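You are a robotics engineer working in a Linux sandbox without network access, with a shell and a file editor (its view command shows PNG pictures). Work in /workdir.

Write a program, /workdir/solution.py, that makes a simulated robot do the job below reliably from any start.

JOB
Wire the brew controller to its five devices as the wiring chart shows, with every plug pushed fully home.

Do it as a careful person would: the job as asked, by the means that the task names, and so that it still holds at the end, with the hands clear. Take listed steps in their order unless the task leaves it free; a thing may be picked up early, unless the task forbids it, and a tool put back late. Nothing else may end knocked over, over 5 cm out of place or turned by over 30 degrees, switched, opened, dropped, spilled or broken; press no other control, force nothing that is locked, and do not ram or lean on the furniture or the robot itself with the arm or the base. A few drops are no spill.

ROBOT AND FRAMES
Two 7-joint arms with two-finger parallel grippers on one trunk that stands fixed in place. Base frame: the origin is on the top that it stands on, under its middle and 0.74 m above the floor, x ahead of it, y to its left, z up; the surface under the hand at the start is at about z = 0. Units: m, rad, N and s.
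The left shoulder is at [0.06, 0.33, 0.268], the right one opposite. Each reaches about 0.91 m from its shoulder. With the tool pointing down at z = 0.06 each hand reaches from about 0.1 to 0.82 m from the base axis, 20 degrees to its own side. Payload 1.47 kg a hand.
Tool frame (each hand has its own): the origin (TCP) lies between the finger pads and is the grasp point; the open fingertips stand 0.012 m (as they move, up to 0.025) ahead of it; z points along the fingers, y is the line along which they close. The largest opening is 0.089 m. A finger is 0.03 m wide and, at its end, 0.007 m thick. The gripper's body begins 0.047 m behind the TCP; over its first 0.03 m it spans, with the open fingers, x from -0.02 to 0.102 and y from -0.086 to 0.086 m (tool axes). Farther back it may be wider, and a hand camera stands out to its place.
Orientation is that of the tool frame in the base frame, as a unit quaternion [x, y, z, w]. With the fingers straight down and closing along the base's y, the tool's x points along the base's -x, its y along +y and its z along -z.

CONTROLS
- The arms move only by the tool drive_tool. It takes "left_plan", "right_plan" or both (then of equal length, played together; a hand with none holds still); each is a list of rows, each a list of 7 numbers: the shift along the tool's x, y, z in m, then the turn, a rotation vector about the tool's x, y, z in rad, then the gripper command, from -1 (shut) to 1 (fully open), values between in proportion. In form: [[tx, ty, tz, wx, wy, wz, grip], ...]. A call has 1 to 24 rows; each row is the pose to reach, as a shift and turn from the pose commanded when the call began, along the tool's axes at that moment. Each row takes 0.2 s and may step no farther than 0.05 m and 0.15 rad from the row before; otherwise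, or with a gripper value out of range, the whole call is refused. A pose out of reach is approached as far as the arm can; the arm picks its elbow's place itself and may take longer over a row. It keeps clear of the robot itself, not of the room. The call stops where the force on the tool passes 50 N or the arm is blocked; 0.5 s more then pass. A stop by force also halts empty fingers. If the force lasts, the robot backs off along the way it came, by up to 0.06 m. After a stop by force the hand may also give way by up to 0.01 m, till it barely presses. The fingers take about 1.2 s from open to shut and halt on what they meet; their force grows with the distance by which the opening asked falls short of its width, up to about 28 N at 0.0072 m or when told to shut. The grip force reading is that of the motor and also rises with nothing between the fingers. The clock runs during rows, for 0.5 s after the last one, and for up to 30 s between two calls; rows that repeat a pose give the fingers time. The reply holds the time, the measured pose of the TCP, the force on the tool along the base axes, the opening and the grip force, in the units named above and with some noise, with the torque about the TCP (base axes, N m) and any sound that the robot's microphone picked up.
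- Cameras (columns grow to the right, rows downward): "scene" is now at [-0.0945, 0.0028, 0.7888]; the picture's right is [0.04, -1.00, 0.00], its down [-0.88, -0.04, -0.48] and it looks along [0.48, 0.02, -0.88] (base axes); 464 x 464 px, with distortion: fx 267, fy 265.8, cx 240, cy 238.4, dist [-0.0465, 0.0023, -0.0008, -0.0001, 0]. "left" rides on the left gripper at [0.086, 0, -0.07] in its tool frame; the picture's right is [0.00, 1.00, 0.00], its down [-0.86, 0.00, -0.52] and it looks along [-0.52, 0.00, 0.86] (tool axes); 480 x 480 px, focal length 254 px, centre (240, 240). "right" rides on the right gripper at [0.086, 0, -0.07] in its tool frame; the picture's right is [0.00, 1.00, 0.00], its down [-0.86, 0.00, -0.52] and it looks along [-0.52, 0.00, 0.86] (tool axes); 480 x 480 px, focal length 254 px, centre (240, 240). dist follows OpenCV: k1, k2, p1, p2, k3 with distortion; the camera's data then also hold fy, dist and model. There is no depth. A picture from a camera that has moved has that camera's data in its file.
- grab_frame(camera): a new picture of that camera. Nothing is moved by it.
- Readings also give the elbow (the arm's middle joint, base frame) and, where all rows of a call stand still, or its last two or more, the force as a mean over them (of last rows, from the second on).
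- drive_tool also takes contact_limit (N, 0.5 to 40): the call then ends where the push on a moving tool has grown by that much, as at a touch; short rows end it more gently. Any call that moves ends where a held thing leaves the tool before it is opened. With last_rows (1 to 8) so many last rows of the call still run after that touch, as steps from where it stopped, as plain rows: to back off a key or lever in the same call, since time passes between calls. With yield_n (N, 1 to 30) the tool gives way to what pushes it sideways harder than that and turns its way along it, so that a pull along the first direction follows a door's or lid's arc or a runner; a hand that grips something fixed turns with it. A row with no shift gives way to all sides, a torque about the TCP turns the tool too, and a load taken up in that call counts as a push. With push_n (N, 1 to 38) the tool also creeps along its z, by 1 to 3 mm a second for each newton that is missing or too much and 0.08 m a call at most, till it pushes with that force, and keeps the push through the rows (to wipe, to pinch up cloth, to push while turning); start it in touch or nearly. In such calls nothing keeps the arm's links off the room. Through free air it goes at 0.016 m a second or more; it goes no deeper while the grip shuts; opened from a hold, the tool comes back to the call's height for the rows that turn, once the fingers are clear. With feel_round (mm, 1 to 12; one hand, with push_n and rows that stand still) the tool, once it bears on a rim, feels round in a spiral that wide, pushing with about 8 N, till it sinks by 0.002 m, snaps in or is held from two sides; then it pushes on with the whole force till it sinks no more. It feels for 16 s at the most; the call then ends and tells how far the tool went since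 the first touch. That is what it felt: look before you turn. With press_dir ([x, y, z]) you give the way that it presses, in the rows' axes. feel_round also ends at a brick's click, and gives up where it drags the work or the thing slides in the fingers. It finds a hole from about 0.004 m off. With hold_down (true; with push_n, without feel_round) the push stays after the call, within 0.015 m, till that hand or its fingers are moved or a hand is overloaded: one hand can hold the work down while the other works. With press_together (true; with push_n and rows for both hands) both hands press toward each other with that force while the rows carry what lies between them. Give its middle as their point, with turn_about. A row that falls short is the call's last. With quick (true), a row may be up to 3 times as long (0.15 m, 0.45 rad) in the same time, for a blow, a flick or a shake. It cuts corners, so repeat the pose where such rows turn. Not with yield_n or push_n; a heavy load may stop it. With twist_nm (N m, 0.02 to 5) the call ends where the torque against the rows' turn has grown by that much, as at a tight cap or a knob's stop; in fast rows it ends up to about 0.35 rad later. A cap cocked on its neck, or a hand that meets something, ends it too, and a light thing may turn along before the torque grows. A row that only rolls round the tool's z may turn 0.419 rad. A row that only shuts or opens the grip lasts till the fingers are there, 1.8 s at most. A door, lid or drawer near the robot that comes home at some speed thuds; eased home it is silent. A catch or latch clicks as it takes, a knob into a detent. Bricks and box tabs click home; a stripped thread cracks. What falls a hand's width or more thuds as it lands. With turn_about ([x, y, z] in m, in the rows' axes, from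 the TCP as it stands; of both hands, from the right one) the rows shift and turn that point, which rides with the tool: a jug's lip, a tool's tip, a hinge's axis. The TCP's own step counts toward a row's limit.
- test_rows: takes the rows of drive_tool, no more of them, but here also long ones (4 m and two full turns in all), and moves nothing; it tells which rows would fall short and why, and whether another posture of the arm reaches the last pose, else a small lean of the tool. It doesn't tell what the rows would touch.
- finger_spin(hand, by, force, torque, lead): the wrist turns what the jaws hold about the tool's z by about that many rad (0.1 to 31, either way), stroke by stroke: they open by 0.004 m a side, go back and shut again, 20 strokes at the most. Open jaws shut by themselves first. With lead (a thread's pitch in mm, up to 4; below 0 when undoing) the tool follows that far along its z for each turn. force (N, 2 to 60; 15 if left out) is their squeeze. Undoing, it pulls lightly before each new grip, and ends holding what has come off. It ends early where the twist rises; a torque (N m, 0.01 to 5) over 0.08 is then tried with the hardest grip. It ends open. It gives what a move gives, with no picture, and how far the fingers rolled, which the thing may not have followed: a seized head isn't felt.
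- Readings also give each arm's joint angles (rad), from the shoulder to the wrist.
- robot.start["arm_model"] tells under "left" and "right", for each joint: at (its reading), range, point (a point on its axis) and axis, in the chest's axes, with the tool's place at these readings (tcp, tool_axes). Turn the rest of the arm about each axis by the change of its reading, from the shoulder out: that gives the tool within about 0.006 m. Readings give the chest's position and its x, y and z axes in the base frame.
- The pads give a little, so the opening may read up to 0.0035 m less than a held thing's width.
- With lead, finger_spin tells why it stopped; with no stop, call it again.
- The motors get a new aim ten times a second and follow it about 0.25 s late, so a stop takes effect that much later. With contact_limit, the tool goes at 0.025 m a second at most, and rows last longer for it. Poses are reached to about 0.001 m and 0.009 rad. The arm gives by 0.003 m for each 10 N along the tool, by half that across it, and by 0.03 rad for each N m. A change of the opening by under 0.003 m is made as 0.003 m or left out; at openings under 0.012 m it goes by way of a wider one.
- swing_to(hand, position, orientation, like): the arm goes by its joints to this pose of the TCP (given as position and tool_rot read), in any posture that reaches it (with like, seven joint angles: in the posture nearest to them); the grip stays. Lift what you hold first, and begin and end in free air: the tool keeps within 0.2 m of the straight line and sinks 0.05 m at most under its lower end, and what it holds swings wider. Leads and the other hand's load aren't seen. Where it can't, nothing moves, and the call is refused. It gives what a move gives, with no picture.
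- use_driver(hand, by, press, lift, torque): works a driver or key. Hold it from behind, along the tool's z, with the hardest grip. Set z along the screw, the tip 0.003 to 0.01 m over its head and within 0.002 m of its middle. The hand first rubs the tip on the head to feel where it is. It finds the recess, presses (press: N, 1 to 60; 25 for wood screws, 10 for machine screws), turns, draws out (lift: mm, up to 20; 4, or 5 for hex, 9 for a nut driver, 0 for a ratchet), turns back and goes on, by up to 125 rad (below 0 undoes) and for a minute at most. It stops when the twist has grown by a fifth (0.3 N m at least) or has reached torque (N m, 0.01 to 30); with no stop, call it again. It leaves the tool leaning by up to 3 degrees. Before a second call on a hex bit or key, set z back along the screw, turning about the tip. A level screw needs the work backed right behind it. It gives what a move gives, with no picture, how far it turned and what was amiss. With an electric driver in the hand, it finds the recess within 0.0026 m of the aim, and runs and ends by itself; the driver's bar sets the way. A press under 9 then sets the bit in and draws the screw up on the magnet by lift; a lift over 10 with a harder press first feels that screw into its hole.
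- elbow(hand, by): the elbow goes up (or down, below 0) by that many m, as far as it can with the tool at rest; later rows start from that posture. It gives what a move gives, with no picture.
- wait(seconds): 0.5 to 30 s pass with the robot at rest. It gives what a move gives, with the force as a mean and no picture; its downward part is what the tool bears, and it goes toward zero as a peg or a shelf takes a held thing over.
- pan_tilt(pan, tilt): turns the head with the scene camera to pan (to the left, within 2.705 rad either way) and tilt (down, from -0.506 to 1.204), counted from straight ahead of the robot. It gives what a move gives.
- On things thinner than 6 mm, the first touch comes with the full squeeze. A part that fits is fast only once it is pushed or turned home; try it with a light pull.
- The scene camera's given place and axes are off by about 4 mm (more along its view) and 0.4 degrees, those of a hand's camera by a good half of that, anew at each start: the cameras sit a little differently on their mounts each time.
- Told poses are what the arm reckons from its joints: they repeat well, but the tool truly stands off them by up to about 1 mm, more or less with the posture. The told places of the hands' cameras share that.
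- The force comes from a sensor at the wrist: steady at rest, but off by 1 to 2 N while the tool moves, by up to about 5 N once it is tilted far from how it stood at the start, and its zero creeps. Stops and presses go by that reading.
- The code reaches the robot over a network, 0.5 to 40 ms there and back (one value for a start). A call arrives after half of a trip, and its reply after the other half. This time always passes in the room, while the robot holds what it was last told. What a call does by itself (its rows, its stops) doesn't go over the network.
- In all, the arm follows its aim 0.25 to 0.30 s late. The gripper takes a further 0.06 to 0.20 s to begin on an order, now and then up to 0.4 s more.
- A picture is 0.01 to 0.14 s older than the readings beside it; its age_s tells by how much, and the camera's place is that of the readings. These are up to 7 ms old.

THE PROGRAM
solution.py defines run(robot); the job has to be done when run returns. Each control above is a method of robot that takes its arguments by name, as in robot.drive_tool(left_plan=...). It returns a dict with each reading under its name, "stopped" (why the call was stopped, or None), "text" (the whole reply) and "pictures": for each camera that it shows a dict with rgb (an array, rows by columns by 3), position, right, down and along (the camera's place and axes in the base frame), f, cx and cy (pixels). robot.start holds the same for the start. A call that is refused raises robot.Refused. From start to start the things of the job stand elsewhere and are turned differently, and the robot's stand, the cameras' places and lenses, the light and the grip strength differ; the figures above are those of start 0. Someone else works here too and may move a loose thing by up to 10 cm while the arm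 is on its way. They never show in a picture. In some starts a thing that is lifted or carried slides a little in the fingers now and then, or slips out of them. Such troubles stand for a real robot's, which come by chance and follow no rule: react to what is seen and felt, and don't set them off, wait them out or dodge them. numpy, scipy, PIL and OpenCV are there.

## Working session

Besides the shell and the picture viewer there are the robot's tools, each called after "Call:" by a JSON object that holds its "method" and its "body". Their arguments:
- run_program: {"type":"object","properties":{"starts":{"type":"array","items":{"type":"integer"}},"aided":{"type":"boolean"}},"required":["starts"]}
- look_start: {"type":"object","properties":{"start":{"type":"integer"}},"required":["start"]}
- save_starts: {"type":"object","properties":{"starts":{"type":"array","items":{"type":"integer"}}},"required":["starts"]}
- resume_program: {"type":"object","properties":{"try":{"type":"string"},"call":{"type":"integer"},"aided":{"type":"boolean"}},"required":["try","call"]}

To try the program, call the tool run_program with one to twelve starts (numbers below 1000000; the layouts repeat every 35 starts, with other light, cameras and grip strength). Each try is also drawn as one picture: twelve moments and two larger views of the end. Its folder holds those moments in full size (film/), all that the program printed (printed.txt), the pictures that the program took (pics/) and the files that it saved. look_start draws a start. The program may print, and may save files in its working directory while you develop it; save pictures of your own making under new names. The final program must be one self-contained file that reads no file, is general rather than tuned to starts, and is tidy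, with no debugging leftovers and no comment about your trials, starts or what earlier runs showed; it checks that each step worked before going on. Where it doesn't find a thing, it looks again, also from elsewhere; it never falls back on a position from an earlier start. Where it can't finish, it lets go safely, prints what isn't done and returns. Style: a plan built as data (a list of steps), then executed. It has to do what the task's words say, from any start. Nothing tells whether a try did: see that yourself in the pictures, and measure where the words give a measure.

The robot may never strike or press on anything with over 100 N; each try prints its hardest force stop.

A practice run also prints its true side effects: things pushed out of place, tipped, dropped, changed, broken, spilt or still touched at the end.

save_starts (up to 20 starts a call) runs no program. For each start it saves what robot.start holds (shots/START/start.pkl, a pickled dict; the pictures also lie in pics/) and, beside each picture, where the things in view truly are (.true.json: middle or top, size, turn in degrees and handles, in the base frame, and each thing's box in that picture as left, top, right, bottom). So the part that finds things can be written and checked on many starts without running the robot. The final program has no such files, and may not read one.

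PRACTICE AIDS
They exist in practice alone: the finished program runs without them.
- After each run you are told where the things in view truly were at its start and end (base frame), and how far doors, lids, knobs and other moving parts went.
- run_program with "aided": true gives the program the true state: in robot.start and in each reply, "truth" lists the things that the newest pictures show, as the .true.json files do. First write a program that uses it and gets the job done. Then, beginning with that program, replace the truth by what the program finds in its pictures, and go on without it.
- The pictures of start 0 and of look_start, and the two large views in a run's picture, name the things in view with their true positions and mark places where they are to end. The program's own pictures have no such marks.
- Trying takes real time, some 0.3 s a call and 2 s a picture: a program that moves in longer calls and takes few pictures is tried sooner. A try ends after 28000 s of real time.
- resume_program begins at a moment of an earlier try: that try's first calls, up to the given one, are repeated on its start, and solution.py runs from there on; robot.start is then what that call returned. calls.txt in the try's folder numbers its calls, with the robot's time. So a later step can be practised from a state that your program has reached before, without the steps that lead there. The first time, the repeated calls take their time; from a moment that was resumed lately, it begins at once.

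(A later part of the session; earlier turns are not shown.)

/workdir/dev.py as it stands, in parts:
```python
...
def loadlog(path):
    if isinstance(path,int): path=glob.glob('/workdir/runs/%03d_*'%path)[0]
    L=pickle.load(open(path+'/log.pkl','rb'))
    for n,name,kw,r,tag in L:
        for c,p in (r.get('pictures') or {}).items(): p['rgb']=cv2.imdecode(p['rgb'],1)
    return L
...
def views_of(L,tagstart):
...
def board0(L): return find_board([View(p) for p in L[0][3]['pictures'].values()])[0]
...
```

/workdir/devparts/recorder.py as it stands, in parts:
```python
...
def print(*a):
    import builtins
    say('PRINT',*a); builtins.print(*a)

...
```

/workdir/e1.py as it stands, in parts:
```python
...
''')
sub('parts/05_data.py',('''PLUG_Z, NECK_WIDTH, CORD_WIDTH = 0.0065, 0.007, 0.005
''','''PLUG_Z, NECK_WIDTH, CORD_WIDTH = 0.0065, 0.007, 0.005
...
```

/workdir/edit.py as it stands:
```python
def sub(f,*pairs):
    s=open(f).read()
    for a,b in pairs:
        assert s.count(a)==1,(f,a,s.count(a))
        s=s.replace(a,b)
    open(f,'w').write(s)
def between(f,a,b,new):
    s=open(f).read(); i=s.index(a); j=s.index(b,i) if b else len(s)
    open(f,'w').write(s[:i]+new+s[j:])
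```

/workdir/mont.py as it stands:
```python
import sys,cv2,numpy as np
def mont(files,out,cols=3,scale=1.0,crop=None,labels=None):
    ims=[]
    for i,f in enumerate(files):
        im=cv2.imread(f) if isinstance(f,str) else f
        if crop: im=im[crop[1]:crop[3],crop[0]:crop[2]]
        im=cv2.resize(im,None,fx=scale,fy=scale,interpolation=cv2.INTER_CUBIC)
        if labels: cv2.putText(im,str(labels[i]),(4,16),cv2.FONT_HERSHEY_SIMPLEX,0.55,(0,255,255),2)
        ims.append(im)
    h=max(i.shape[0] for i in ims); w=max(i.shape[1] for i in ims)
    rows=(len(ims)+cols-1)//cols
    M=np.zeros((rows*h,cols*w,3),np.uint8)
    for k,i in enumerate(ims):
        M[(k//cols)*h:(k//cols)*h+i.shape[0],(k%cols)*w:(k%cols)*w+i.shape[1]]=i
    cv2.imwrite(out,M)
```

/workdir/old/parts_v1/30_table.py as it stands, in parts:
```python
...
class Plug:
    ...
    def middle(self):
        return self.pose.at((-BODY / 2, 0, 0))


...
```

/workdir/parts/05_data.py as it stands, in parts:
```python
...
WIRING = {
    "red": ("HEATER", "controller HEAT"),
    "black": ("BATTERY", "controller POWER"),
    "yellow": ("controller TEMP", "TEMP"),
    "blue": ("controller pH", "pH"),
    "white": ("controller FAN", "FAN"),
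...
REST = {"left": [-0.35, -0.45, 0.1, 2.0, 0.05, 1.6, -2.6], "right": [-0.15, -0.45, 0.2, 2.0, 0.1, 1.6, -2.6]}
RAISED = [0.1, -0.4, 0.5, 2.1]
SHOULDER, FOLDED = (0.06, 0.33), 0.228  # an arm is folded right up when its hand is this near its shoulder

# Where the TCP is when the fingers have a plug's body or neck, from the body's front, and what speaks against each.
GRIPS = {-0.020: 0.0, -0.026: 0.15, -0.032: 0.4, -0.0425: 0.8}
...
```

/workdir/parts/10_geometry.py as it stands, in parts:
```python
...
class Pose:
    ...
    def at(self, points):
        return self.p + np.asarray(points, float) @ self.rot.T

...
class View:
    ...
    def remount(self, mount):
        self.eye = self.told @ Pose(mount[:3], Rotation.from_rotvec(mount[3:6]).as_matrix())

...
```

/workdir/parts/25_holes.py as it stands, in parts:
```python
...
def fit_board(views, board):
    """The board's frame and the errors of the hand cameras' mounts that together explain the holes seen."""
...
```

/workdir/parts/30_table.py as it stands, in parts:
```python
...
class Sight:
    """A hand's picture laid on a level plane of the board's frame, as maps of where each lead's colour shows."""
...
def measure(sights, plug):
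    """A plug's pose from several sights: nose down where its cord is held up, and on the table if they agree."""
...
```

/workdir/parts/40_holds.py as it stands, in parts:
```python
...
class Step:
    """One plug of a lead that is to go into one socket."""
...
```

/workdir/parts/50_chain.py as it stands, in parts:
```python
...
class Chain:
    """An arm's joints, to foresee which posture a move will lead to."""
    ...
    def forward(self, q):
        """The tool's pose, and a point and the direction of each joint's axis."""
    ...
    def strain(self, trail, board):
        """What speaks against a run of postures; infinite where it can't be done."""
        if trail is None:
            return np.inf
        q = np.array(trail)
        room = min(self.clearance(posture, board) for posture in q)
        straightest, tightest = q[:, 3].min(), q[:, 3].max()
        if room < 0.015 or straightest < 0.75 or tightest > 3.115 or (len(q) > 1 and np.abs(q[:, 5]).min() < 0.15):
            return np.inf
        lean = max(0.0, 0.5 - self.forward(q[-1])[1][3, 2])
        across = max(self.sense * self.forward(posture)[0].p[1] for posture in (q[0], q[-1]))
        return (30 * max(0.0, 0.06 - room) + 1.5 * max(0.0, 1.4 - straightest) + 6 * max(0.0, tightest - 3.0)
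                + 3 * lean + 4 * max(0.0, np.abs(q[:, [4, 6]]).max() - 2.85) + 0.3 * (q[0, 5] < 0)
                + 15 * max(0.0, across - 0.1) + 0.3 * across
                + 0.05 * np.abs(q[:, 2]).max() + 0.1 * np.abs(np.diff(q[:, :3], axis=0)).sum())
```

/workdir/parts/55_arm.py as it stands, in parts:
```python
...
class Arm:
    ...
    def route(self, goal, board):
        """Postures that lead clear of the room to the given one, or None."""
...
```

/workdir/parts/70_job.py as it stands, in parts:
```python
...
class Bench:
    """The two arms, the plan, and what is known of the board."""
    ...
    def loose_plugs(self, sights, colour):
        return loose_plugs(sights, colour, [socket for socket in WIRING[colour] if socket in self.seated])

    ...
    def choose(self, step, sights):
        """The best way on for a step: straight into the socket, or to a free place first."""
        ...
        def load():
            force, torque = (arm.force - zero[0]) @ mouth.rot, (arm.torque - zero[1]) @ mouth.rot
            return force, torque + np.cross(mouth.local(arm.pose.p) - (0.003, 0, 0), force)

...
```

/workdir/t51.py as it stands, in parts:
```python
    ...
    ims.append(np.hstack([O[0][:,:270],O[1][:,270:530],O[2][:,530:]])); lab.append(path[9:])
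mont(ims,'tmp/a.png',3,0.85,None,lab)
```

Call:
{"method": "run_program", "body": {"starts": [20,21,22,23,24,25], "aided": false}}

```text
start 20: the program ran to its end; ended at 1164 s after 668 calls; force stops 0; side effects: none; picture: runs/027_start20/film.png
truly, at the start (base frame, m): red lead middle [0.342, 0.235, 0.003]; red plug middle [0.465, 0.286, 0.007], turned -82.0 degrees; red plug middle [0.474, 0.218, 0.007], turned -82.0 degrees; black lead middle [0.321, 0.123, 0.003]; black plug middle [0.441, 0.173, 0.007], turned -75.0 degrees; black plug middle [0.453, 0.113, 0.007], turned -86.0 degrees; blue lead middle [0.328, -0.002, 0.003]; blue plug middle [0.455, 0.028, 0.007], turned -89.0 degrees; blue plug middle [0.462, -0.037, 0.007], turned -92.0 degrees; white lead middle [0.244, -0.077, 0.003]; white plug middle [0.377, -0.074, 0.007], turned -104.0 degrees; white plug middle [0.36, -0.141, 0.007], turned -104.0 degrees; yellow lead middle [0.292, -0.203, 0.003]; yellow plug middle [0.426, -0.189, 0.007], turned -98.0 degrees; yellow plug middle [0.416, -0.256, 0.007], turned -99.0 degrees; airlock bell middle [0.445, 0.385, 0.019], turned -90.0 degrees
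truly, at the end (base frame, m): red lead middle [0.376, 0.12, 0.019]; red plug middle [0.502, 0.178, 0.042], turned -90.0 degrees; red plug middle [0.501, 0.074, 0.042], turned -90.0 degrees; black lead middle [0.391, 0.166, 0.022]; black plug middle [0.501, 0.29, 0.042], turned -90.0 degrees; black plug middle [0.502, 0.037, 0.042], turned -90.0 degrees; blue lead middle [0.392, -0.159, 0.025]; blue plug middle [0.504, -0.037, 0.042], turned -90.0 degrees; blue plug middle [0.504, -0.302, 0.042], turned -91.0 degrees; white lead middle [0.376, -0.117, 0.017]; white plug middle [0.501, -0.074, 0.041], turned -89.0 degrees; white plug middle [0.501, -0.152, 0.042], turned -89.0 degrees; yellow lead middle [0.389, -0.129, 0.022]; yellow plug middle [0.504, 0.0, 0.042], turned -90.0 degrees; yellow plug middle [0.504, -0.232, 0.042], turned -90.0 degrees; airlock bell middle [0.355, 0.385, 0.019], turned -90.0 degrees
The blue plug for pH needs another try: the plug is not where it was seen.
All ten plugs are home.

start 21: the program ran to its end; ended at 1057 s after 601 calls; force stops 0; side effects: none; picture: runs/027_start21/film.png
truly, at the start (base frame, m): red lead middle [0.256, 0.321, 0.003]; red plug middle [0.385, 0.351, 0.007], turned -92.0 degrees; red plug middle [0.383, 0.283, 0.007], turned -92.0 degrees; black lead middle [0.335, 0.194, 0.003]; black plug middle [0.466, 0.211, 0.007], turned -98.0 degrees; black plug middle [0.457, 0.143, 0.007], turned -98.0 degrees; blue lead middle [0.332, 0.001, 0.004]; blue plug middle [0.453, 0.086, 0.007], turned -67.0 degrees; blue plug middle [0.451, 0.016, 0.007], turned -58.0 degrees; white lead middle [0.311, -0.079, 0.006]; white plug middle [0.435, -0.044, 0.007], turned -90.0 degrees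; white plug middle [0.443, -0.103, 0.007], turned -86.0 degrees; yellow lead middle [0.304, -0.106, 0.003]; yellow plug middle [0.432, -0.147, 0.007], turned -123.0 degrees; yellow plug middle [0.395, -0.205, 0.007], turned -117.0 degrees; airlock bell middle [0.355, 0.435, 0.019], turned -90.0 degrees
truly, at the end (base frame, m): red lead middle [0.376, 0.172, 0.02]; red plug middle [0.502, 0.228, 0.042], turned -90.0 degrees; red plug middle [0.502, 0.124, 0.042], turned -90.0 degrees; black lead middle [0.39, 0.213, 0.021]; black plug middle [0.501, 0.34, 0.043], turned -90.0 degrees; black plug middle [0.502, 0.087, 0.042], turned -90.0 degrees; blue lead middle [0.42, -0.085, 0.031]; blue plug middle [0.504, 0.013, 0.042], turned -90.0 degrees; blue plug middle [0.504, -0.251, 0.042], turned -91.0 degrees; white lead middle [0.41, -0.069, 0.021]; white plug middle [0.501, -0.024, 0.041], turned -89.0 degrees; white plug middle [0.501, -0.101, 0.042], turned -91.0 degrees; yellow lead middle [0.405, -0.077, 0.024]; yellow plug middle [0.504, 0.05, 0.042], turned -89.0 degrees; yellow plug middle [0.504, -0.182, 0.042], turned -90.0 degrees; airlock bell middle [0.355, 0.435, 0.019], turned -90.0 degrees
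All ten plugs are home.

start 22: the program ran to its end; ended at 1057 s after 619 calls; force stops 0; side effects: none; picture: runs/027_start22/film.png
truly, at the start (base frame, m): red lead middle [0.254, 0.254, 0.003]; red plug middle [0.387, 0.249, 0.007], turned -107.0 degrees; red plug middle [0.367, 0.184, 0.007], turned -107.0 degrees; black lead middle [0.213, 0.02, 0.003]; black plug middle [0.345, 0.031, 0.007], turned -100.0 degrees; black plug middle [0.333, -0.036, 0.007], turned -100.0 degrees; blue lead middle [0.296, 0.014, 0.008]; blue plug middle [0.424, -0.009, 0.007], turned -113.0 degrees; blue plug middle [0.398, -0.072, 0.007], turned -113.0 degrees; white lead middle [0.294, -0.113, 0.003]; white plug middle [0.426, -0.122, 0.007], turned -109.0 degrees; white plug middle [0.405, -0.186, 0.007], turned -109.0 degrees; yellow lead middle [0.282, -0.273, 0.003]; yellow plug middle [0.414, -0.244, 0.007], turned -92.0 degrees; yellow plug middle [0.411, -0.312, 0.007], turned -92.0 degrees; airlock bell middle [0.395, 0.335, 0.019], turned -90.0 degrees
truly, at the end (base frame, m): red lead middle [0.326, 0.08, 0.02]; red plug middle [0.452, 0.128, 0.042], turned -90.0 degrees; red plug middle [0.452, 0.024, 0.042], turned -90.0 degrees; black lead middle [0.34, 0.112, 0.022]; black plug middle [0.452, 0.24, 0.042], turned -90.0 degrees; black plug middle [0.452, -0.013, 0.042], turned -90.0 degrees; blue lead middle [0.343, -0.206, 0.027]; blue plug middle [0.454, -0.087, 0.042], turned -90.0 degrees; blue plug middle [0.454, -0.352, 0.042], turned -91.0 degrees; white lead middle [0.326, -0.169, 0.017]; white plug middle [0.451, -0.124, 0.042], turned -88.0 degrees; white plug middle [0.451, -0.202, 0.042], turned -89.0 degrees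; yellow lead middle [0.338, -0.173, 0.023]; yellow plug middle [0.454, -0.05, 0.042], turned -90.0 degrees; yellow plug middle [0.454, -0.282, 0.042], turned -90.0 degrees; stick thermometer middle [0.405, 0.55, 0.067], turned -90.0 degrees
All ten plugs are home.

start 23: the program ran to its end; ended at 1101 s after 659 calls; force stops 0; side effects: none; picture: runs/027_start23/film.png
truly, at the start (base frame, m): red lead middle [0.253, 0.269, 0.003]; red plug middle [0.378, 0.312, 0.007], turned -86.0 degrees; red plug middle [0.383, 0.244, 0.007], turned -86.0 degrees; black lead middle [0.155, 0.157, 0.003]; black plug middle [0.278, 0.206, 0.007], turned -83.0 degrees; black plug middle [0.286, 0.139, 0.007], turned -83.0 degrees; blue lead middle [0.243, 0.005, 0.003]; blue plug middle [0.354, 0.082, 0.007], turned -70.0 degrees; blue plug middle [0.378, 0.018, 0.007], turned -70.0 degrees; white lead middle [0.23, -0.11, 0.003]; white plug middle [0.334, -0.029, 0.007], turned -67.0 degrees; white plug middle [0.362, -0.091, 0.007], turned -67.0 degrees; yellow lead middle [0.106, -0.205, 0.003]; yellow plug middle [0.234, -0.162, 0.007], turned -83.0 degrees; yellow plug middle [0.238, -0.228, 0.007], turned -86.0 degrees; airlock bell middle [0.345, 0.435, 0.019], turned -90.0 degrees
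truly, at the end (base frame, m): red lead middle [0.276, 0.172, 0.02]; red plug middle [0.402, 0.228, 0.043], turned -90.0 degrees; red plug middle [0.402, 0.124, 0.042], turned -90.0 degrees; black lead middle [0.289, 0.214, 0.023]; black plug middle [0.402, 0.34, 0.042], turned -90.0 degrees; black plug middle [0.402, 0.087, 0.042], turned -91.0 degrees; blue lead middle [0.293, -0.106, 0.024]; blue plug middle [0.404, 0.013, 0.042], turned -90.0 degrees; blue plug middle [0.404, -0.252, 0.042], turned -91.0 degrees; white lead middle [0.277, -0.069, 0.017]; white plug middle [0.401, -0.024, 0.042], turned -90.0 degrees; white plug middle [0.401, -0.102, 0.042], turned -90.0 degrees; yellow lead middle [0.288, -0.074, 0.023]; yellow plug middle [0.404, 0.05, 0.042], turned -89.0 degrees; yellow plug middle [0.404, -0.182, 0.042], turned -90.0 degrees; airlock bell middle [0.345, 0.435, 0.019], turned -90.0 degrees
The yellow plug for TEMP needs another try: the fingers can't get down round the lead.
All ten plugs are home.

start 24: the program ran to its end; ended at 1547 s after 912 calls; force stops 0; side effects: none; picture: runs/027_start24/film.png
truly, at the start (base frame, m): red lead middle [0.204, 0.18, 0.003]; red plug middle [0.318, 0.248, 0.007], turned -74.0 degrees; red plug middle [0.333, 0.191, 0.007], turned -66.0 degrees; black lead middle [0.311, 0.205, 0.003]; black plug middle [0.436, 0.248, 0.007], turned -83.0 degrees; black plug middle [0.443, 0.181, 0.007], turned -84.0 degrees; blue lead middle [0.352, 0.009, 0.003]; blue plug middle [0.464, 0.086, 0.007], turned -69.0 degrees; blue plug middle [0.485, 0.022, 0.007], turned -74.0 degrees; white lead middle [0.322, -0.088, 0.003]; white plug middle [0.439, -0.022, 0.007], turned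 -70.0 degrees; white plug middle [0.453, -0.087, 0.007], turned -81.0 degrees; yellow lead middle [0.321, -0.294, 0.003]; yellow plug middle [0.423, -0.205, 0.007], turned -64.0 degrees; yellow plug middle [0.453, -0.266, 0.007], turned -64.0 degrees; airlock bell middle [0.355, 0.435, 0.019], turned -90.0 degrees
truly, at the end (base frame, m): red lead middle [0.377, 0.167, 0.02]; red plug middle [0.501, 0.228, 0.043], turned -90.0 degrees; red plug middle [0.501, 0.124, 0.042], turned -90.0 degrees; black lead middle [0.389, 0.215, 0.022]; black plug middle [0.501, 0.34, 0.041], turned -89.0 degrees; black plug middle [0.502, 0.087, 0.042], turned -90.0 degrees; blue lead middle [0.392, -0.109, 0.024]; blue plug middle [0.504, 0.013, 0.042], turned -90.0 degrees; blue plug middle [0.504, -0.252, 0.042], turned -91.0 degrees; white lead middle [0.376, -0.067, 0.017]; white plug middle [0.501, -0.024, 0.042], turned -88.0 degrees; white plug middle [0.501, -0.102, 0.042], turned -90.0 degrees; yellow lead middle [0.392, -0.077, 0.019]; yellow plug middle [0.504, 0.05, 0.042], turned -90.0 degrees; yellow plug middle [0.504, -0.182, 0.042], turned -90.0 degrees; airlock bell middle [0.355, 0.435, 0.019], turned -90.0 degrees
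The yellow plug for controller TEMP needs another try: it found no way there; nothing moved.
The yellow plug for controller TEMP needs another try: it found no way there; nothing moved.
The yellow plug for controller TEMP needs another try: the fingers can't get down round the lead.
The yellow plug for controller TEMP needs another try: the fingers can't get down round the lead.
The yellow plug for controller TEMP needs another try: the fingers can't get down round the lead.
The yellow plug for controller TEMP needs another try: the fingers don't hold the lead as they should.
All ten plugs are home.

start 25: the program ran to its end; ended at 1013 s after 609 calls; force stops 0; side effects: none; picture: runs/027_start25/film.png
truly, at the start (base frame, m): red lead middle [0.273, 0.22, 0.003]; red plug middle [0.406, 0.215, 0.007], turned -107.0 degrees; red plug middle [0.386, 0.15, 0.007], turned -107.0 degrees; black lead middle [0.246, 0.099, 0.003]; black plug middle [0.379, 0.089, 0.007], turned -109.0 degrees; black plug middle [0.356, 0.024, 0.007], turned -109.0 degrees; blue lead middle [0.25, -0.05, 0.004]; blue plug middle [0.384, -0.058, 0.007], turned -105.0 degrees; blue plug middle [0.366, -0.121, 0.007], turned -111.0 degrees; white lead middle [0.308, -0.151, 0.003]; white plug middle [0.434, -0.193, 0.007], turned -123.0 degrees; white plug middle [0.396, -0.25, 0.007], turned -123.0 degrees; yellow lead middle [0.257, -0.406, 0.003]; yellow plug middle [0.351, -0.31, 0.007], turned -59.0 degrees; yellow plug middle [0.386, -0.368, 0.007], turned -59.0 degrees; wiring chart middle [0.674, -0.124, 0.133], turned -91.0 degrees
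truly, at the end (base frame, m): red lead middle [0.327, 0.036, 0.018]; red plug middle [0.452, 0.078, 0.042], turned -90.0 degrees; red plug middle [0.451, -0.026, 0.041], turned -90.0 degrees; black lead middle [0.339, 0.063, 0.023]; black plug middle [0.451, 0.19, 0.042], turned -90.0 degrees; black plug middle [0.452, -0.063, 0.042], turned -91.0 degrees; blue lead middle [0.342, -0.265, 0.022]; blue plug middle [0.454, -0.137, 0.042], turned -90.0 degrees; blue plug middle [0.454, -0.402, 0.042], turned -90.0 degrees; white lead middle [0.326, -0.22, 0.017]; white plug middle [0.451, -0.174, 0.041], turned -89.0 degrees; white plug middle [0.451, -0.252, 0.041], turned -89.0 degrees; yellow lead middle [0.341, -0.228, 0.024]; yellow plug middle [0.454, -0.1, 0.042], turned -89.0 degrees; yellow plug middle [0.454, -0.332, 0.042], turned -90.0 degrees; stick thermometer middle [0.405, 0.5, 0.067], turned -90.0 degrees
All ten plugs are home.
```

View /workdir/runs/027_start20/film.png

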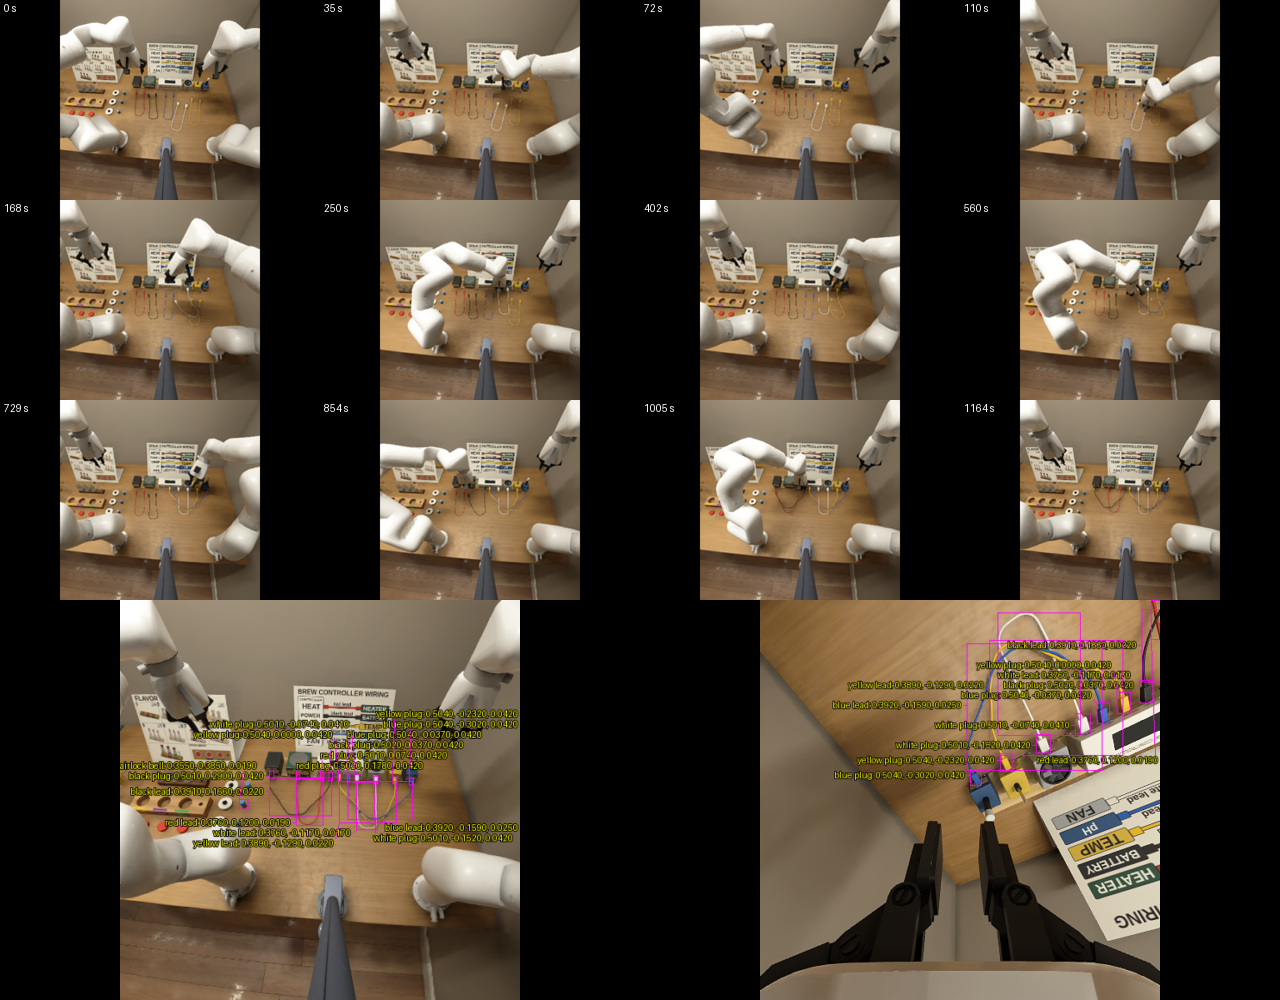

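```bash
cd /workdir && cmp solution.py old/final_a.py && ls runs/027_start24 runs/027_start24/film && ls runs/027_start24/pics | wc -l && head -c 1500 runs/027_start24/calls.txt; grep -n -i -E 'refus|no way' runs/027_start24/calls.txt | head
```

```text
runs/027_start24:
calls.txt
film
film.png
pics
printed.txt
solution.py

runs/027_start24/film:
00_0s.png
01_34s.png
02_84s.png
03_142s.png
04_253s.png
05_349s.png
06_538s.png
07_755s.png
08_938s.png
09_1097s.png
10_1350s.png
11_1547s.png
250
1 3.1 s swing_to
2 5.1 s swing_to
3 5.9 s drive_tool
4 5.9 s grab_frame
5 9.1 s drive_tool
6 10.8 s swing_to
7 12.4 s swing_to
8 13.2 s drive_tool
9 13.2 s grab_frame
10 16.4 s drive_tool
11 17.9 s swing_to
12 19.5 s swing_to
13 20.2 s drive_tool
14 20.2 s grab_frame
15 23.4 s drive_tool
16 25.9 s swing_to
17 27.9 s swing_to
18 28.6 s drive_tool
19 28.6 s grab_frame
20 31.9 s drive_tool
21 33.5 s swing_to
22 34.3 s drive_tool
23 34.3 s grab_frame
24 37.5 s drive_tool
25 39.4 s swing_to
26 40.1 s drive_tool
27 40.1 s grab_frame
28 43.6 s drive_tool
29 45.8 s swing_to
30 47.1 s swing_to
31 47.9 s drive_tool
32 47.9 s grab_frame
33 50.1 s swing_to
34 51.6 s drive_tool
35 51.6 s grab_frame
36 54.3 s swing_to
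37 56.6 s swing_to
38 58.2 s swing_to
39 59.0 s drive_tool
40 59.0 s grab_frame
41 62.8 s swing_to
42 63.6 s drive_tool
43 63.6 s grab_frame
44 65.8 s swing_to
45 66.6 s drive_tool
46 66.6 s grab_frame
47 71.3 s swing_to
48 73.8 s swing_to
49 75.2 s drive_tool
50 76.2 s drive_tool
51 76.2 s grab_frame
52 78.9 s drive_tool
53 79.8 s drive_tool
54 83.9 s drive_tool
55 85.5 s drive_tool
56 87.0 s drive_tool
57 90.0 s drive_tool
58 92.5 s drive_tool
59 94.4 s drive_tool
60 95.2 s drive_tool
61 95.9 s drive_tool
62 96.7 s drive_tool
63 97.4 s drive_tool
64 99.3 s drive_tool
65 115.0 s drive_tool
66 115.7 s drive_tool
67 116.5 s drive_tool
68 117.2 s drive_tool
69 118.0 s drive_tool
70 118.7 s drive_tool
71 119.5 s drive_tool
72 120.2 s drive_tool
73 120.9 s drive_tool
74 121.7 s d
```

```bash
cd /workdir && cat > chk.py <<'E'
import sys,glob,cv2,numpy as np
# chk.py RUN : first and last film frame, plus the chart, for each start
rows=[]
for d in sorted(glob.glob('runs/%03d_*'%int(sys.argv[1])),key=lambda p:int(p.split('start')[1])):
    if len(sys.argv)>2 and d.split('start')[1] not in sys.argv[2:]: continue
    f=sorted(glob.glob(d+'/film/*.png')); a,b=cv2.imread(f[0]),cv2.imread(f[-1])
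    r=np.hstack([cv2.resize(i[70:290,0:420],None,fx=1.6,fy=1.6,interpolation=cv2.INTER_CUBIC) for i in (a,b)])
    cv2.putText(r,d[5:],(5,20),0,0.7,(0,255,255),2); rows.append(r)
cv2.imwrite('tmp/a.png',np.vstack(rows))
E
python chk.py 27 20 21 22 23 24 25; ls runs/027_start24/pics | head -8
```

```text
000_left.json
000_left.png
000_right.json
000_right.png
000_scene.json
000_scene.png
005_left.json
005_left.png
```

View /workdir/tmp/a.png

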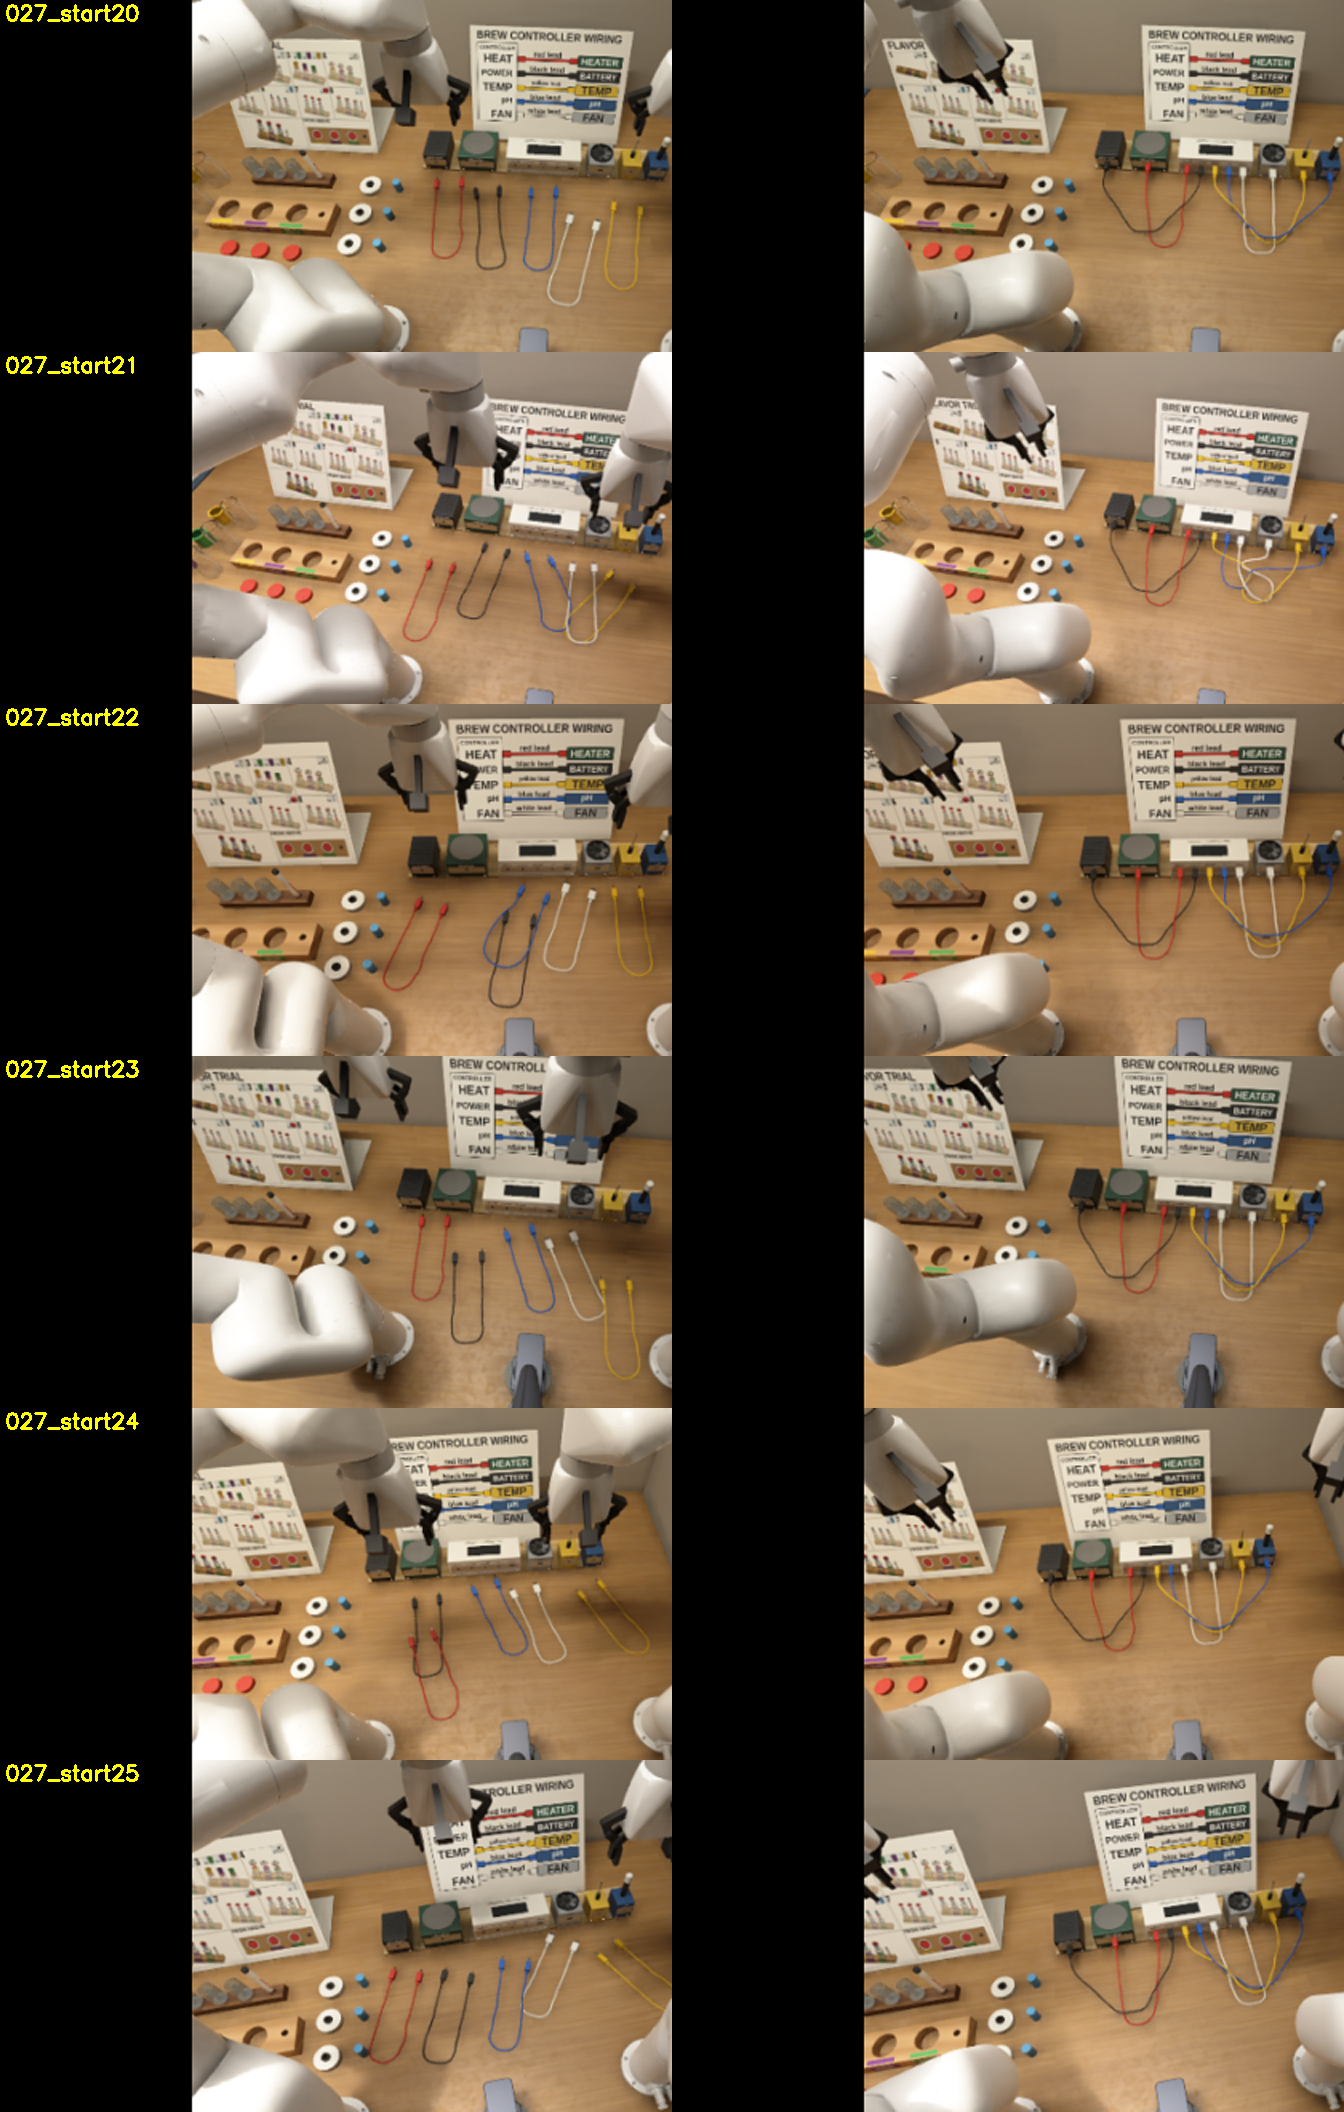

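```bash
cd /workdir && cat dev.py | head -30; cat > t61.py <<'E'
from dev import *
import glob,pickle
np.set_printoptions(precision=2,suppress=True,linewidth=200)
for d in sorted(glob.glob('runs/0[12]*_*')):
    try: L=pickle.load(open(d+'/log.pkl','rb'))
    except Exception as e: continue
    last=None
    for n,name,kw,r,tag in L:
        if 'refused' in r and name=='swing_to':
            s=kw['hand']; o='right' if s=='left' else 'left'
            print(d[5:],n,tag,s,'from',np.array(last[s+'_joint angles']),'to',np.array(kw['like']),np.array(kw['position']),'other',np.array(last[o+'_position']),r['refused'][:50])
        elif 'left_position' in r: last=r
E
python t61.py
```

```text
import glob,pickle,json,time,sys
say=dev_error=dev_choice=dev_state=lambda *a:None
exec(''.join(open(f).read() for f in sorted(glob.glob('/workdir/parts/*.py'))))
from mont import mont
def start(i): return pickle.load(open(f'/workdir/shots/{i}/start.pkl','rb'))
def truth(i):
    return json.load(open(f'/workdir/shots/{i}/pics/000_scene.true.json'))['things']
def loadlog(path):
    if isinstance(path,int): path=glob.glob('/workdir/runs/%03d_*'%path)[0]
    L=pickle.load(open(path+'/log.pkl','rb'))
    for n,name,kw,r,tag in L:
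        for c,p in (r.get('pictures') or {}).items(): p['rgb']=cv2.imdecode(p['rgb'],1)
    return L
def bgr(rgb): return np.ascontiguousarray(np.clip(rgb,0,255).astype(np.uint8)[:,:,::-1])
np.set_printoptions(precision=4,suppress=True,linewidth=160)
def views_of(L,tagstart):
    out=[]
    for n,name,kw,r,tag in L:
        if 'left_position' in r: last=r
        if name=='grab_frame' and tag.startswith(tagstart):
            c=kw['camera']
            tool=Pose(np.array(last[c+'_position']),Rotation.from_quat(last[c+'_tool_rot']).as_matrix()@DOWN) if c!='scene' else None
            v=View(r['pictures'][c],c); v.hand=tool; v.tag=tag; v.n=n; v.reply=r; v.last=last; out.append(v)
    return out
def board0(L): return find_board([View(p) for p in L[0][3]['pictures'].values()])[0]
def ortho(v,board,z=0.005,res=0.001,x=(-0.36,0.04),y=(-0.42,0.44)):
    P=board.at(mesh(np.arange(x[1],x[0],-res),np.arange(y[1],y[0],-res),z)[:,:,0]); px=v.project(P)
    return bgr(v.sample(px,method=cv2.INTER_CUBIC)*v.shows(px)[...,None])
def up(v): return bgr(v.rgb)[::-1,::-1].copy()
COL={'red':(0,0,255),'black':(60,60,60),'yellow':(0,220,255),'blue':(255,80,0),'white':(255,255,255)}
017_start3 109 side yellow left from [-0.3  -0.45  0.07  2.    0.04  1.6  -2.58] to [ 0.97  0.42  0.16  1.62 -0.07  1.1  -1.42] [ 0.32 -0.19  0.18] other [ 0.39 -0.28  0.39] it found no way there; nothing moved
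020_start0 53 side yellow right from [ 0.11 -0.4   0.49  2.1  -2.55 -1.3  -0.4 ] to [-1.18 -0.63  1.02  2.47 -2.55 -1.11 -0.39] [ 0.29 -0.27  0.18] other [0.39 0.4  0.39] it found no way there; nothing moved
020_start0 83 side yellow right from [ 0.11 -0.41  0.49  2.1  -2.55 -1.3  -0.39] to [-1.18 -0.63  1.02  2.47 -2.55 -1.11 -0.39] [ 0.29 -0.27  0.18] other [0.39 0.4  0.39] it found no way there; nothing moved
020_start0 114 side yellow right from [-0.5  -0.5   0.73  2.29 -2.56 -1.19 -0.38] to [-1.18 -0.63  1.02  2.47 -2.55 -1.11 -0.4 ] [ 0.29 -0.27  0.18] other [0.39 0.4  0.39] it found no way there; nothing moved
020_start0 146 side yellow right from [ 0.1  -0.4   0.49  2.1  -2.55 -1.3  -0.39] to [-1.18 -0.63  1.02  2.47 -2.55 -1.11 -0.38] [ 0.29 -0.27  0.18] other [0.39 0.4  0.39] it found no way there; nothing moved
020_start0 176 side yellow right from [ 0.11 -0.4   0.49  2.1  -2.55 -1.3  -0.4 ] to [-1.18 -0.63  1.02  2.47 -2.55 -1.11 -0.39] [ 0.29 -0.27  0.18] other [0.39 0.4  0.39] it found no way there; nothing moved
020_start0 209 side yellow left from [ 0.29  0.1   0.22  1.63 -0.03  1.42 -2.31] to [ 1.14  0.66  0.1   1.25 -0.07  1.23 -2.05] [ 0.29 -0.27  0.18] other [ 0.39 -0.28  0.39] it found no way there; nothing moved
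020_start0 237 side yellow right from [ 0.1  -0.4   0.5   2.1  -2.55 -1.3  -0.38] to [-1.18 -0.63  1.02  2.47 -2.55 -1.11 -0.38] [ 0.29 -0.27  0.18] other [0.39 0.4  0.39] it found no way there; nothing moved
020_start0 270 side yellow left from [ 0.31  0.11  0.2   1.63 -0.03  1.42 -2.31] to [ 1.14  0.66  0.1   1.26 -0.07  1.23 -2.06] [ 0.29 -0.27  0.18] other [ 0.39 -0.28  0.39] it found no way there; nothing moved
020_start0 298 side yellow right from [ 0.09 -0.41  0.5   2.11 -2.54 -1.3  -0.39] to [-1.18 -0.63  1.02  2.47 -2.55 -1.11 -0.38] [ 0.29 -0.27  0.18] other [0.39 0.4  0.39] it found no way there; nothing moved
020_start0 331 side yellow left from [ 0.3   0.1   0.21  1.63 -0.03  1.41 -2.31] to [ 1.14  0.66  0.1   1.26 -0.07  1.23 -2.06] [ 0.29 -0.27  0.18] other [ 0.39 -0.28  0.39] it found no way there; nothing moved
020_start0 359 side yellow right from [ 0.1  -0.4   0.5   2.1  -2.55 -1.3  -0.39] to [-1.18 -0.63  1.02  2.47 -2.55 -1.11 -0.4 ] [ 0.29 -0.27  0.18] other [0.39 0.4  0.39] it found no way there; nothing moved
020_start0 392 side yellow left from [ 0.3   0.1   0.21  1.63 -0.03  1.41 -2.31] to [ 1.14  0.66  0.1   1.25 -0.07  1.23 -2.06] [ 0.29 -0.27  0.18] other [ 0.39 -0.28  0.39] it found no way there; nothing moved
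021_start0 12  right from [-0.1  -0.44  0.26  2.58 -1.74 -0.97  0.05] to [-0.34 -0.45  0.44  2.58 -2.92 -0.99 -0.06] [ 0.24 -0.28  0.18] other [0.39 0.4  0.39] it found no way there; nothing moved
021_start0 12  right from [-0.1  -0.44  0.26  2.58 -1.74 -0.97  0.05] to [-0.73 -0.58  0.68  2.6  -2.73 -1.05 -0.35] [ 0.24 -0.28  0.18] other [0.39 0.4  0.39] it found no way there; nothing moved
021_start0 12  right from [-0.1  -0.44  0.26  2.58 -1.74 -0.97  0.05] to [-0.34 -0.55  0.74  2.56 -2.73 -1.04  0.1 ] [ 0.21 -0.2   0.18] other [0.39 0.4  0.39] it found no way there; nothing moved
021_start0 30  left from [ 0.04 -0.49  0.18  2.59 -1.81 -1.    0.15] to [-0.34 -0.45  0.44  2.58 -2.92 -0.99 -0.06] [0.24 0.28 0.18] other [ 0.39 -0.28  0.39] it found no way there; nothing moved
021_start0 30  left from [ 0.04 -0.49  0.18  2.59 -1.81 -1.    0.15] to [-0.73 -0.58  0.68  2.6  -2.73 -1.05 -0.35] [0.24 0.28 0.18] other [ 0.39 -0.28  0.39] it found no way there; nothing moved
021_start0 40  left from [ 0.15 -0.56  0.4   2.57 -1.66 -1.03  0.38] to [-0.34 -0.55  0.74  2.56 -2.72 -1.04  0.1 ] [0.21 0.2  0.18] other [ 0.39 -0.28  0.39] it found no way there; nothing moved
026_start45 59 side yellow left from [-0.3  -0.45  0.07  2.    0.04  1.6  -2.58] to [ 0.95  0.63  0.04  1.3  -0.03  1.21 -1.56] [ 0.42 -0.2   0.18] other [ 0.39 -0.28  0.39] it found no way there; nothing moved
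026_start45 92 side yellow left from [ 0.02  0.2   0.52  1.62 -0.3   1.48 -1.91] to [ 0.43  0.81  0.87  1.27 -0.6   1.33 -1.26] [ 0.42 -0.2   0.18] other [ 0.39 -0.29  0.39] it found no way there; nothing moved
```

```bash
cd /workdir && cat > t62.py <<'E'
from dev import *
import glob,pickle
np.set_printoptions(precision=2,suppress=True,linewidth=200)
out={'left':[],'right':[]}
for d in sorted(glob.glob('runs/02[2-6]_*')):
    try: L=pickle.load(open(d+'/log.pkl','rb'))
    except Exception as e: continue
    best={}
    for n,name,kw,r,tag in L:
        if name in('swing_to','drive_tool') and 'left_position' in r:
            s=kw.get('hand') or ('left' if 'left_plan' in kw else 'right')
            a=r[s+'_position'][1]*(-1 if s=='left' else 1)
            k=(s,name)
            if a>best.get(k,(0,))[0]: best[k]=(round(a,3),d[5:],n,name,tag,np.round(r[s+'_position'],2).tolist(),(r['stopped'] or '')[:40])
    for (s,_),v in best.items(): out[s].append(v)
for s in out:
    print(s)
    for v in sorted(out[s])[::-1][:14]: print('  ',v)
E
python t62.py; python - <<'E'
from dev import *
L=loadlog('runs/026_start45')
for s in('left','right'):
    c=Chain(L[0][3],s); print(s,c.low,c.high)
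    t,p,a=c.forward(np.array(REST[s])); print(t.p,t.yaw,t.pitch); print(p)
E
```

```text
left
   (0.205, '025_start3', 167, 'drive_tool', 'take', [0.3, -0.2, 0.03], '')
   (0.2, '023_start15', 317, 'drive_tool', 'take', [0.33, -0.2, 0.03], '')
   (0.19, '025_start3', 159, 'swing_to', 'side yellow', [0.33, -0.19, 0.18], '')
   (0.178, '023_start15', 308, 'swing_to', 'side yellow', [0.35, -0.18, 0.18], '')
   (0.134, '025_start1', 617, 'drive_tool', 'take', [0.39, -0.13, 0.09], '')
   (0.133, '026_start13', 533, 'drive_tool', 'take', [0.29, -0.13, 0.03], '')
   (0.131, '026_start46', 117, 'drive_tool', 'take', [0.3, -0.13, 0.09], '')
   (0.131, '023_start11', 120, 'drive_tool', 'take', [0.3, -0.13, 0.09], '')
   (0.129, '026_start8', 258, 'swing_to', 'side white', [0.39, -0.13, 0.19], '')
   (0.129, '025_start8', 261, 'drive_tool', 'side white', [0.39, -0.13, 0.19], '')
   (0.129, '025_start8', 260, 'swing_to', 'side white', [0.39, -0.13, 0.19], '')
   (0.128, '026_start8', 259, 'drive_tool', 'side white', [0.39, -0.13, 0.19], '')
   (0.125, '026_start13', 523, 'swing_to', 'side yellow', [0.32, -0.12, 0.18], '')
   (0.125, '025_start4', 166, 'drive_tool', 'seat', [0.39, -0.12, 0.19], '')
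right
   (0.262, '026_start41', 456, 'swing_to', 'survey', [0.43, 0.26, 0.55], '')
   (0.17, '023_start14', 162, 'swing_to', 'side blue', [0.54, 0.17, 0.4], '')
   (0.148, '026_start40', 103, 'swing_to', 'side blue', [0.4, 0.15, 0.49], '')
   (0.146, '025_start2', 317, 'swing_to', 'side blue', [0.58, 0.15, 0.4], '')
   (0.129, '025_start1', 479, 'drive_tool', 'side black', [0.44, 0.13, 0.19], '')
   (0.129, '023_start19', 418, 'swing_to', 'side blue', [0.43, 0.13, 0.19], '')
   (0.128, '026_start46', 346, 'swing_to', 'side blue', [0.54, 0.13, 0.36], '')
   (0.128, '025_start1', 478, 'swing_to', 'side black', [0.44, 0.13, 0.19], '')
   (0.128, '023_start19', 419, 'drive_tool', 'side blue', [0.43, 0.13, 0.19], '')
   (0.128, '023_start15', 114, 'swing_to', 'side blue', [0.56, 0.13, 0.38], '')
   (0.127, '023_start11', 345, 'swing_to', 'side blue', [0.54, 0.13, 0.36], '')
   (0.121, '026_start4', 419, 'swing_to', 'side red', [0.41, 0.12, 0.19], '')
   (0.12, '026_start4', 420, 'drive_tool', 'side red', [0.41, 0.12, 0.19], '')
   (0.119, '026_start44', 474, 'drive_tool', 'side black', [0.46, 0.12, 0.19], '')
left [-3.0243 -1.9946 -3.0243 -0.0224 -3.0243 -1.6281 -3.0243] [3.0243 2.0295 3.0243 3.1291 3.0243 3.0767 3.0243]
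[0.3883 0.3989 0.391 ] 0.8005620418927781 -0.01217158747781681
[[ 0.0602  0.33    0.2681]
 [ 0.0602  0.33    0.2681]
 [-0.0595  0.2863  0.5319]
 [-0.0136  0.2975  0.5547]
 [ 0.3169  0.3816  0.6386]
 [ 0.3169  0.3816  0.6386]
 [ 0.3895  0.4002  0.5408]]
right [-3.0243 -1.9946 -3.0243 -0.0224 -3.0243 -1.6281 -3.0243] [3.0243 2.0295 3.0243 3.1291 3.0243 3.0767 3.0243]
[ 0.3945 -0.2844  0.388 ] -0.5097996144385599 -0.020741480364623595
[[ 0.0602 -0.33    0.2681]
 [ 0.0602 -0.33    0.2681]
 [-0.0658 -0.3109  0.532 ]
 [-0.0185 -0.3076  0.5543]
 [ 0.3227 -0.2901  0.636 ]
 [ 0.3227 -0.2901  0.636 ]
 [ 0.397  -0.2864  0.5378]]
```

```bash
cd /workdir && python - <<'E'
from edit import sub
sub('parts/50_chain.py',('''        straightest, tightest = q[:, 3].min(), q[:, 3].max()
        if room < 0.015 or straightest < 0.75 or tightest > 3.115 or (len(q) > 1 and np.abs(q[:, 5]).min() < 0.15):
            return np.inf
        lean = max(0.0, 0.5 - self.forward(q[-1])[1][3, 2])
        across = max(self.sense * self.forward(posture)[0].p[1] for posture in (q[0], q[-1]))
''','''        across = max(self.sense * self.forward(posture)[0].p[1] for posture in (q[0], q[-1]))
        straightest, tightest = q[:, 3].min(), q[:, 3].max()
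        flipping = len(q) > 1 and np.abs(q[:, 5]).min() < 0.15
        if room < 0.015 or across > FARTHEST_ACROSS or straightest < 0.75 or tightest > 3.115 or flipping:
            return np.inf
        lean = max(0.0, 0.5 - self.forward(q[-1])[1][3, 2])
'''))
sub('parts/05_data.py',('''this near its shoulder
''','''this near its shoulder
FARTHEST_ACROSS = 0.165  # a hand that goes farther past the robot's middle meets the other, resting hand
'''))
E
cat > t63.py <<'E'
from dev import *
import dev
def pick(run,lo,hi,colour,socket):
    L=loadlog(run)
    class R: start=L[0][3]; n=0
    plan=[Step(c,s) for c,ss in WIRING.items() for s in ss]; B=Bench(R,plan)
    B.board,mounts,_=fit_board(views_of(L,'holes'),board0(L))
    V=[v for v in views_of(L,'side') if lo<=v.n<=hi][:2]
    for v in V: v.remount(mounts[v.side])
    for a in B.arms.values(): a.joints=a.rest
    S=[Sight(v,B.board) for v in V]
    st=[s for s in plan if s.socket==socket][0]
    P=sorted(loose_plugs(S,colour,[])[:2],key=lambda p:-p.middle[1]); st.plug=measure(S,P[0])
    for far in (9,0.165):
        dev.FARTHEST_ACROSS=far
        dev.dev_choice=lambda b,m,least: print(run,far,np.round(B.board.at(st.plug.middle),3),'yaw %.2f'%st.plug.pose.yaw,m.arm.side,'cost %.2f'%least,'back',m.hold.back,m.hold.backwards,'place',m.place and m.place.p,np.round(m.route[-1],2))
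        try: B.choose(st,S)
        except Setback as e: print(e)
pick('runs/026_start45',42,59,'yellow','controller TEMP')
pick('runs/025_start3',148,160,'yellow','controller TEMP')
pick('runs/023_start15',295,309,'yellow','controller TEMP')
E
python t63.py
```

```text
runs/026_start45 9 [ 0.425 -0.195  0.007] yaw 0.59 left cost 1.99 back 0.0 False place None [ 0.95  0.63  0.04  1.3  -0.03  1.21 -1.56]
runs/026_start45 0.165 [ 0.425 -0.195  0.007] yaw 0.59 right cost 2.86 back 0.0 False place [-0.1448 -0.2179  0.028 ] [ 1.14  0.4  -1.01  1.88 -2.75 -1.07 -0.62]
runs/025_start3 9 [ 0.331 -0.186  0.006] yaw 0.57 left cost 1.71 back 0.0 False place None [ 0.97  0.42  0.16  1.62 -0.07  1.1  -1.42]
runs/025_start3 0.165 [ 0.331 -0.186  0.006] yaw 0.57 right cost 1.97 back 0.0 False place None [-1.27 -0.63  1.34  2.26 -2.46 -1.15 -0.88]
runs/023_start15 9 [ 0.353 -0.173  0.007] yaw 0.97 left cost 1.56 back 0.0 False place None [ 0.95  0.43  0.12  1.62 -0.06  1.1  -1.08]
runs/023_start15 0.165 [ 0.353 -0.173  0.007] yaw 0.97 right cost 2.06 back 0.0 False place None [ 1.73  0.71 -1.71  2.17 -2.38 -1.21 -1.32]
```

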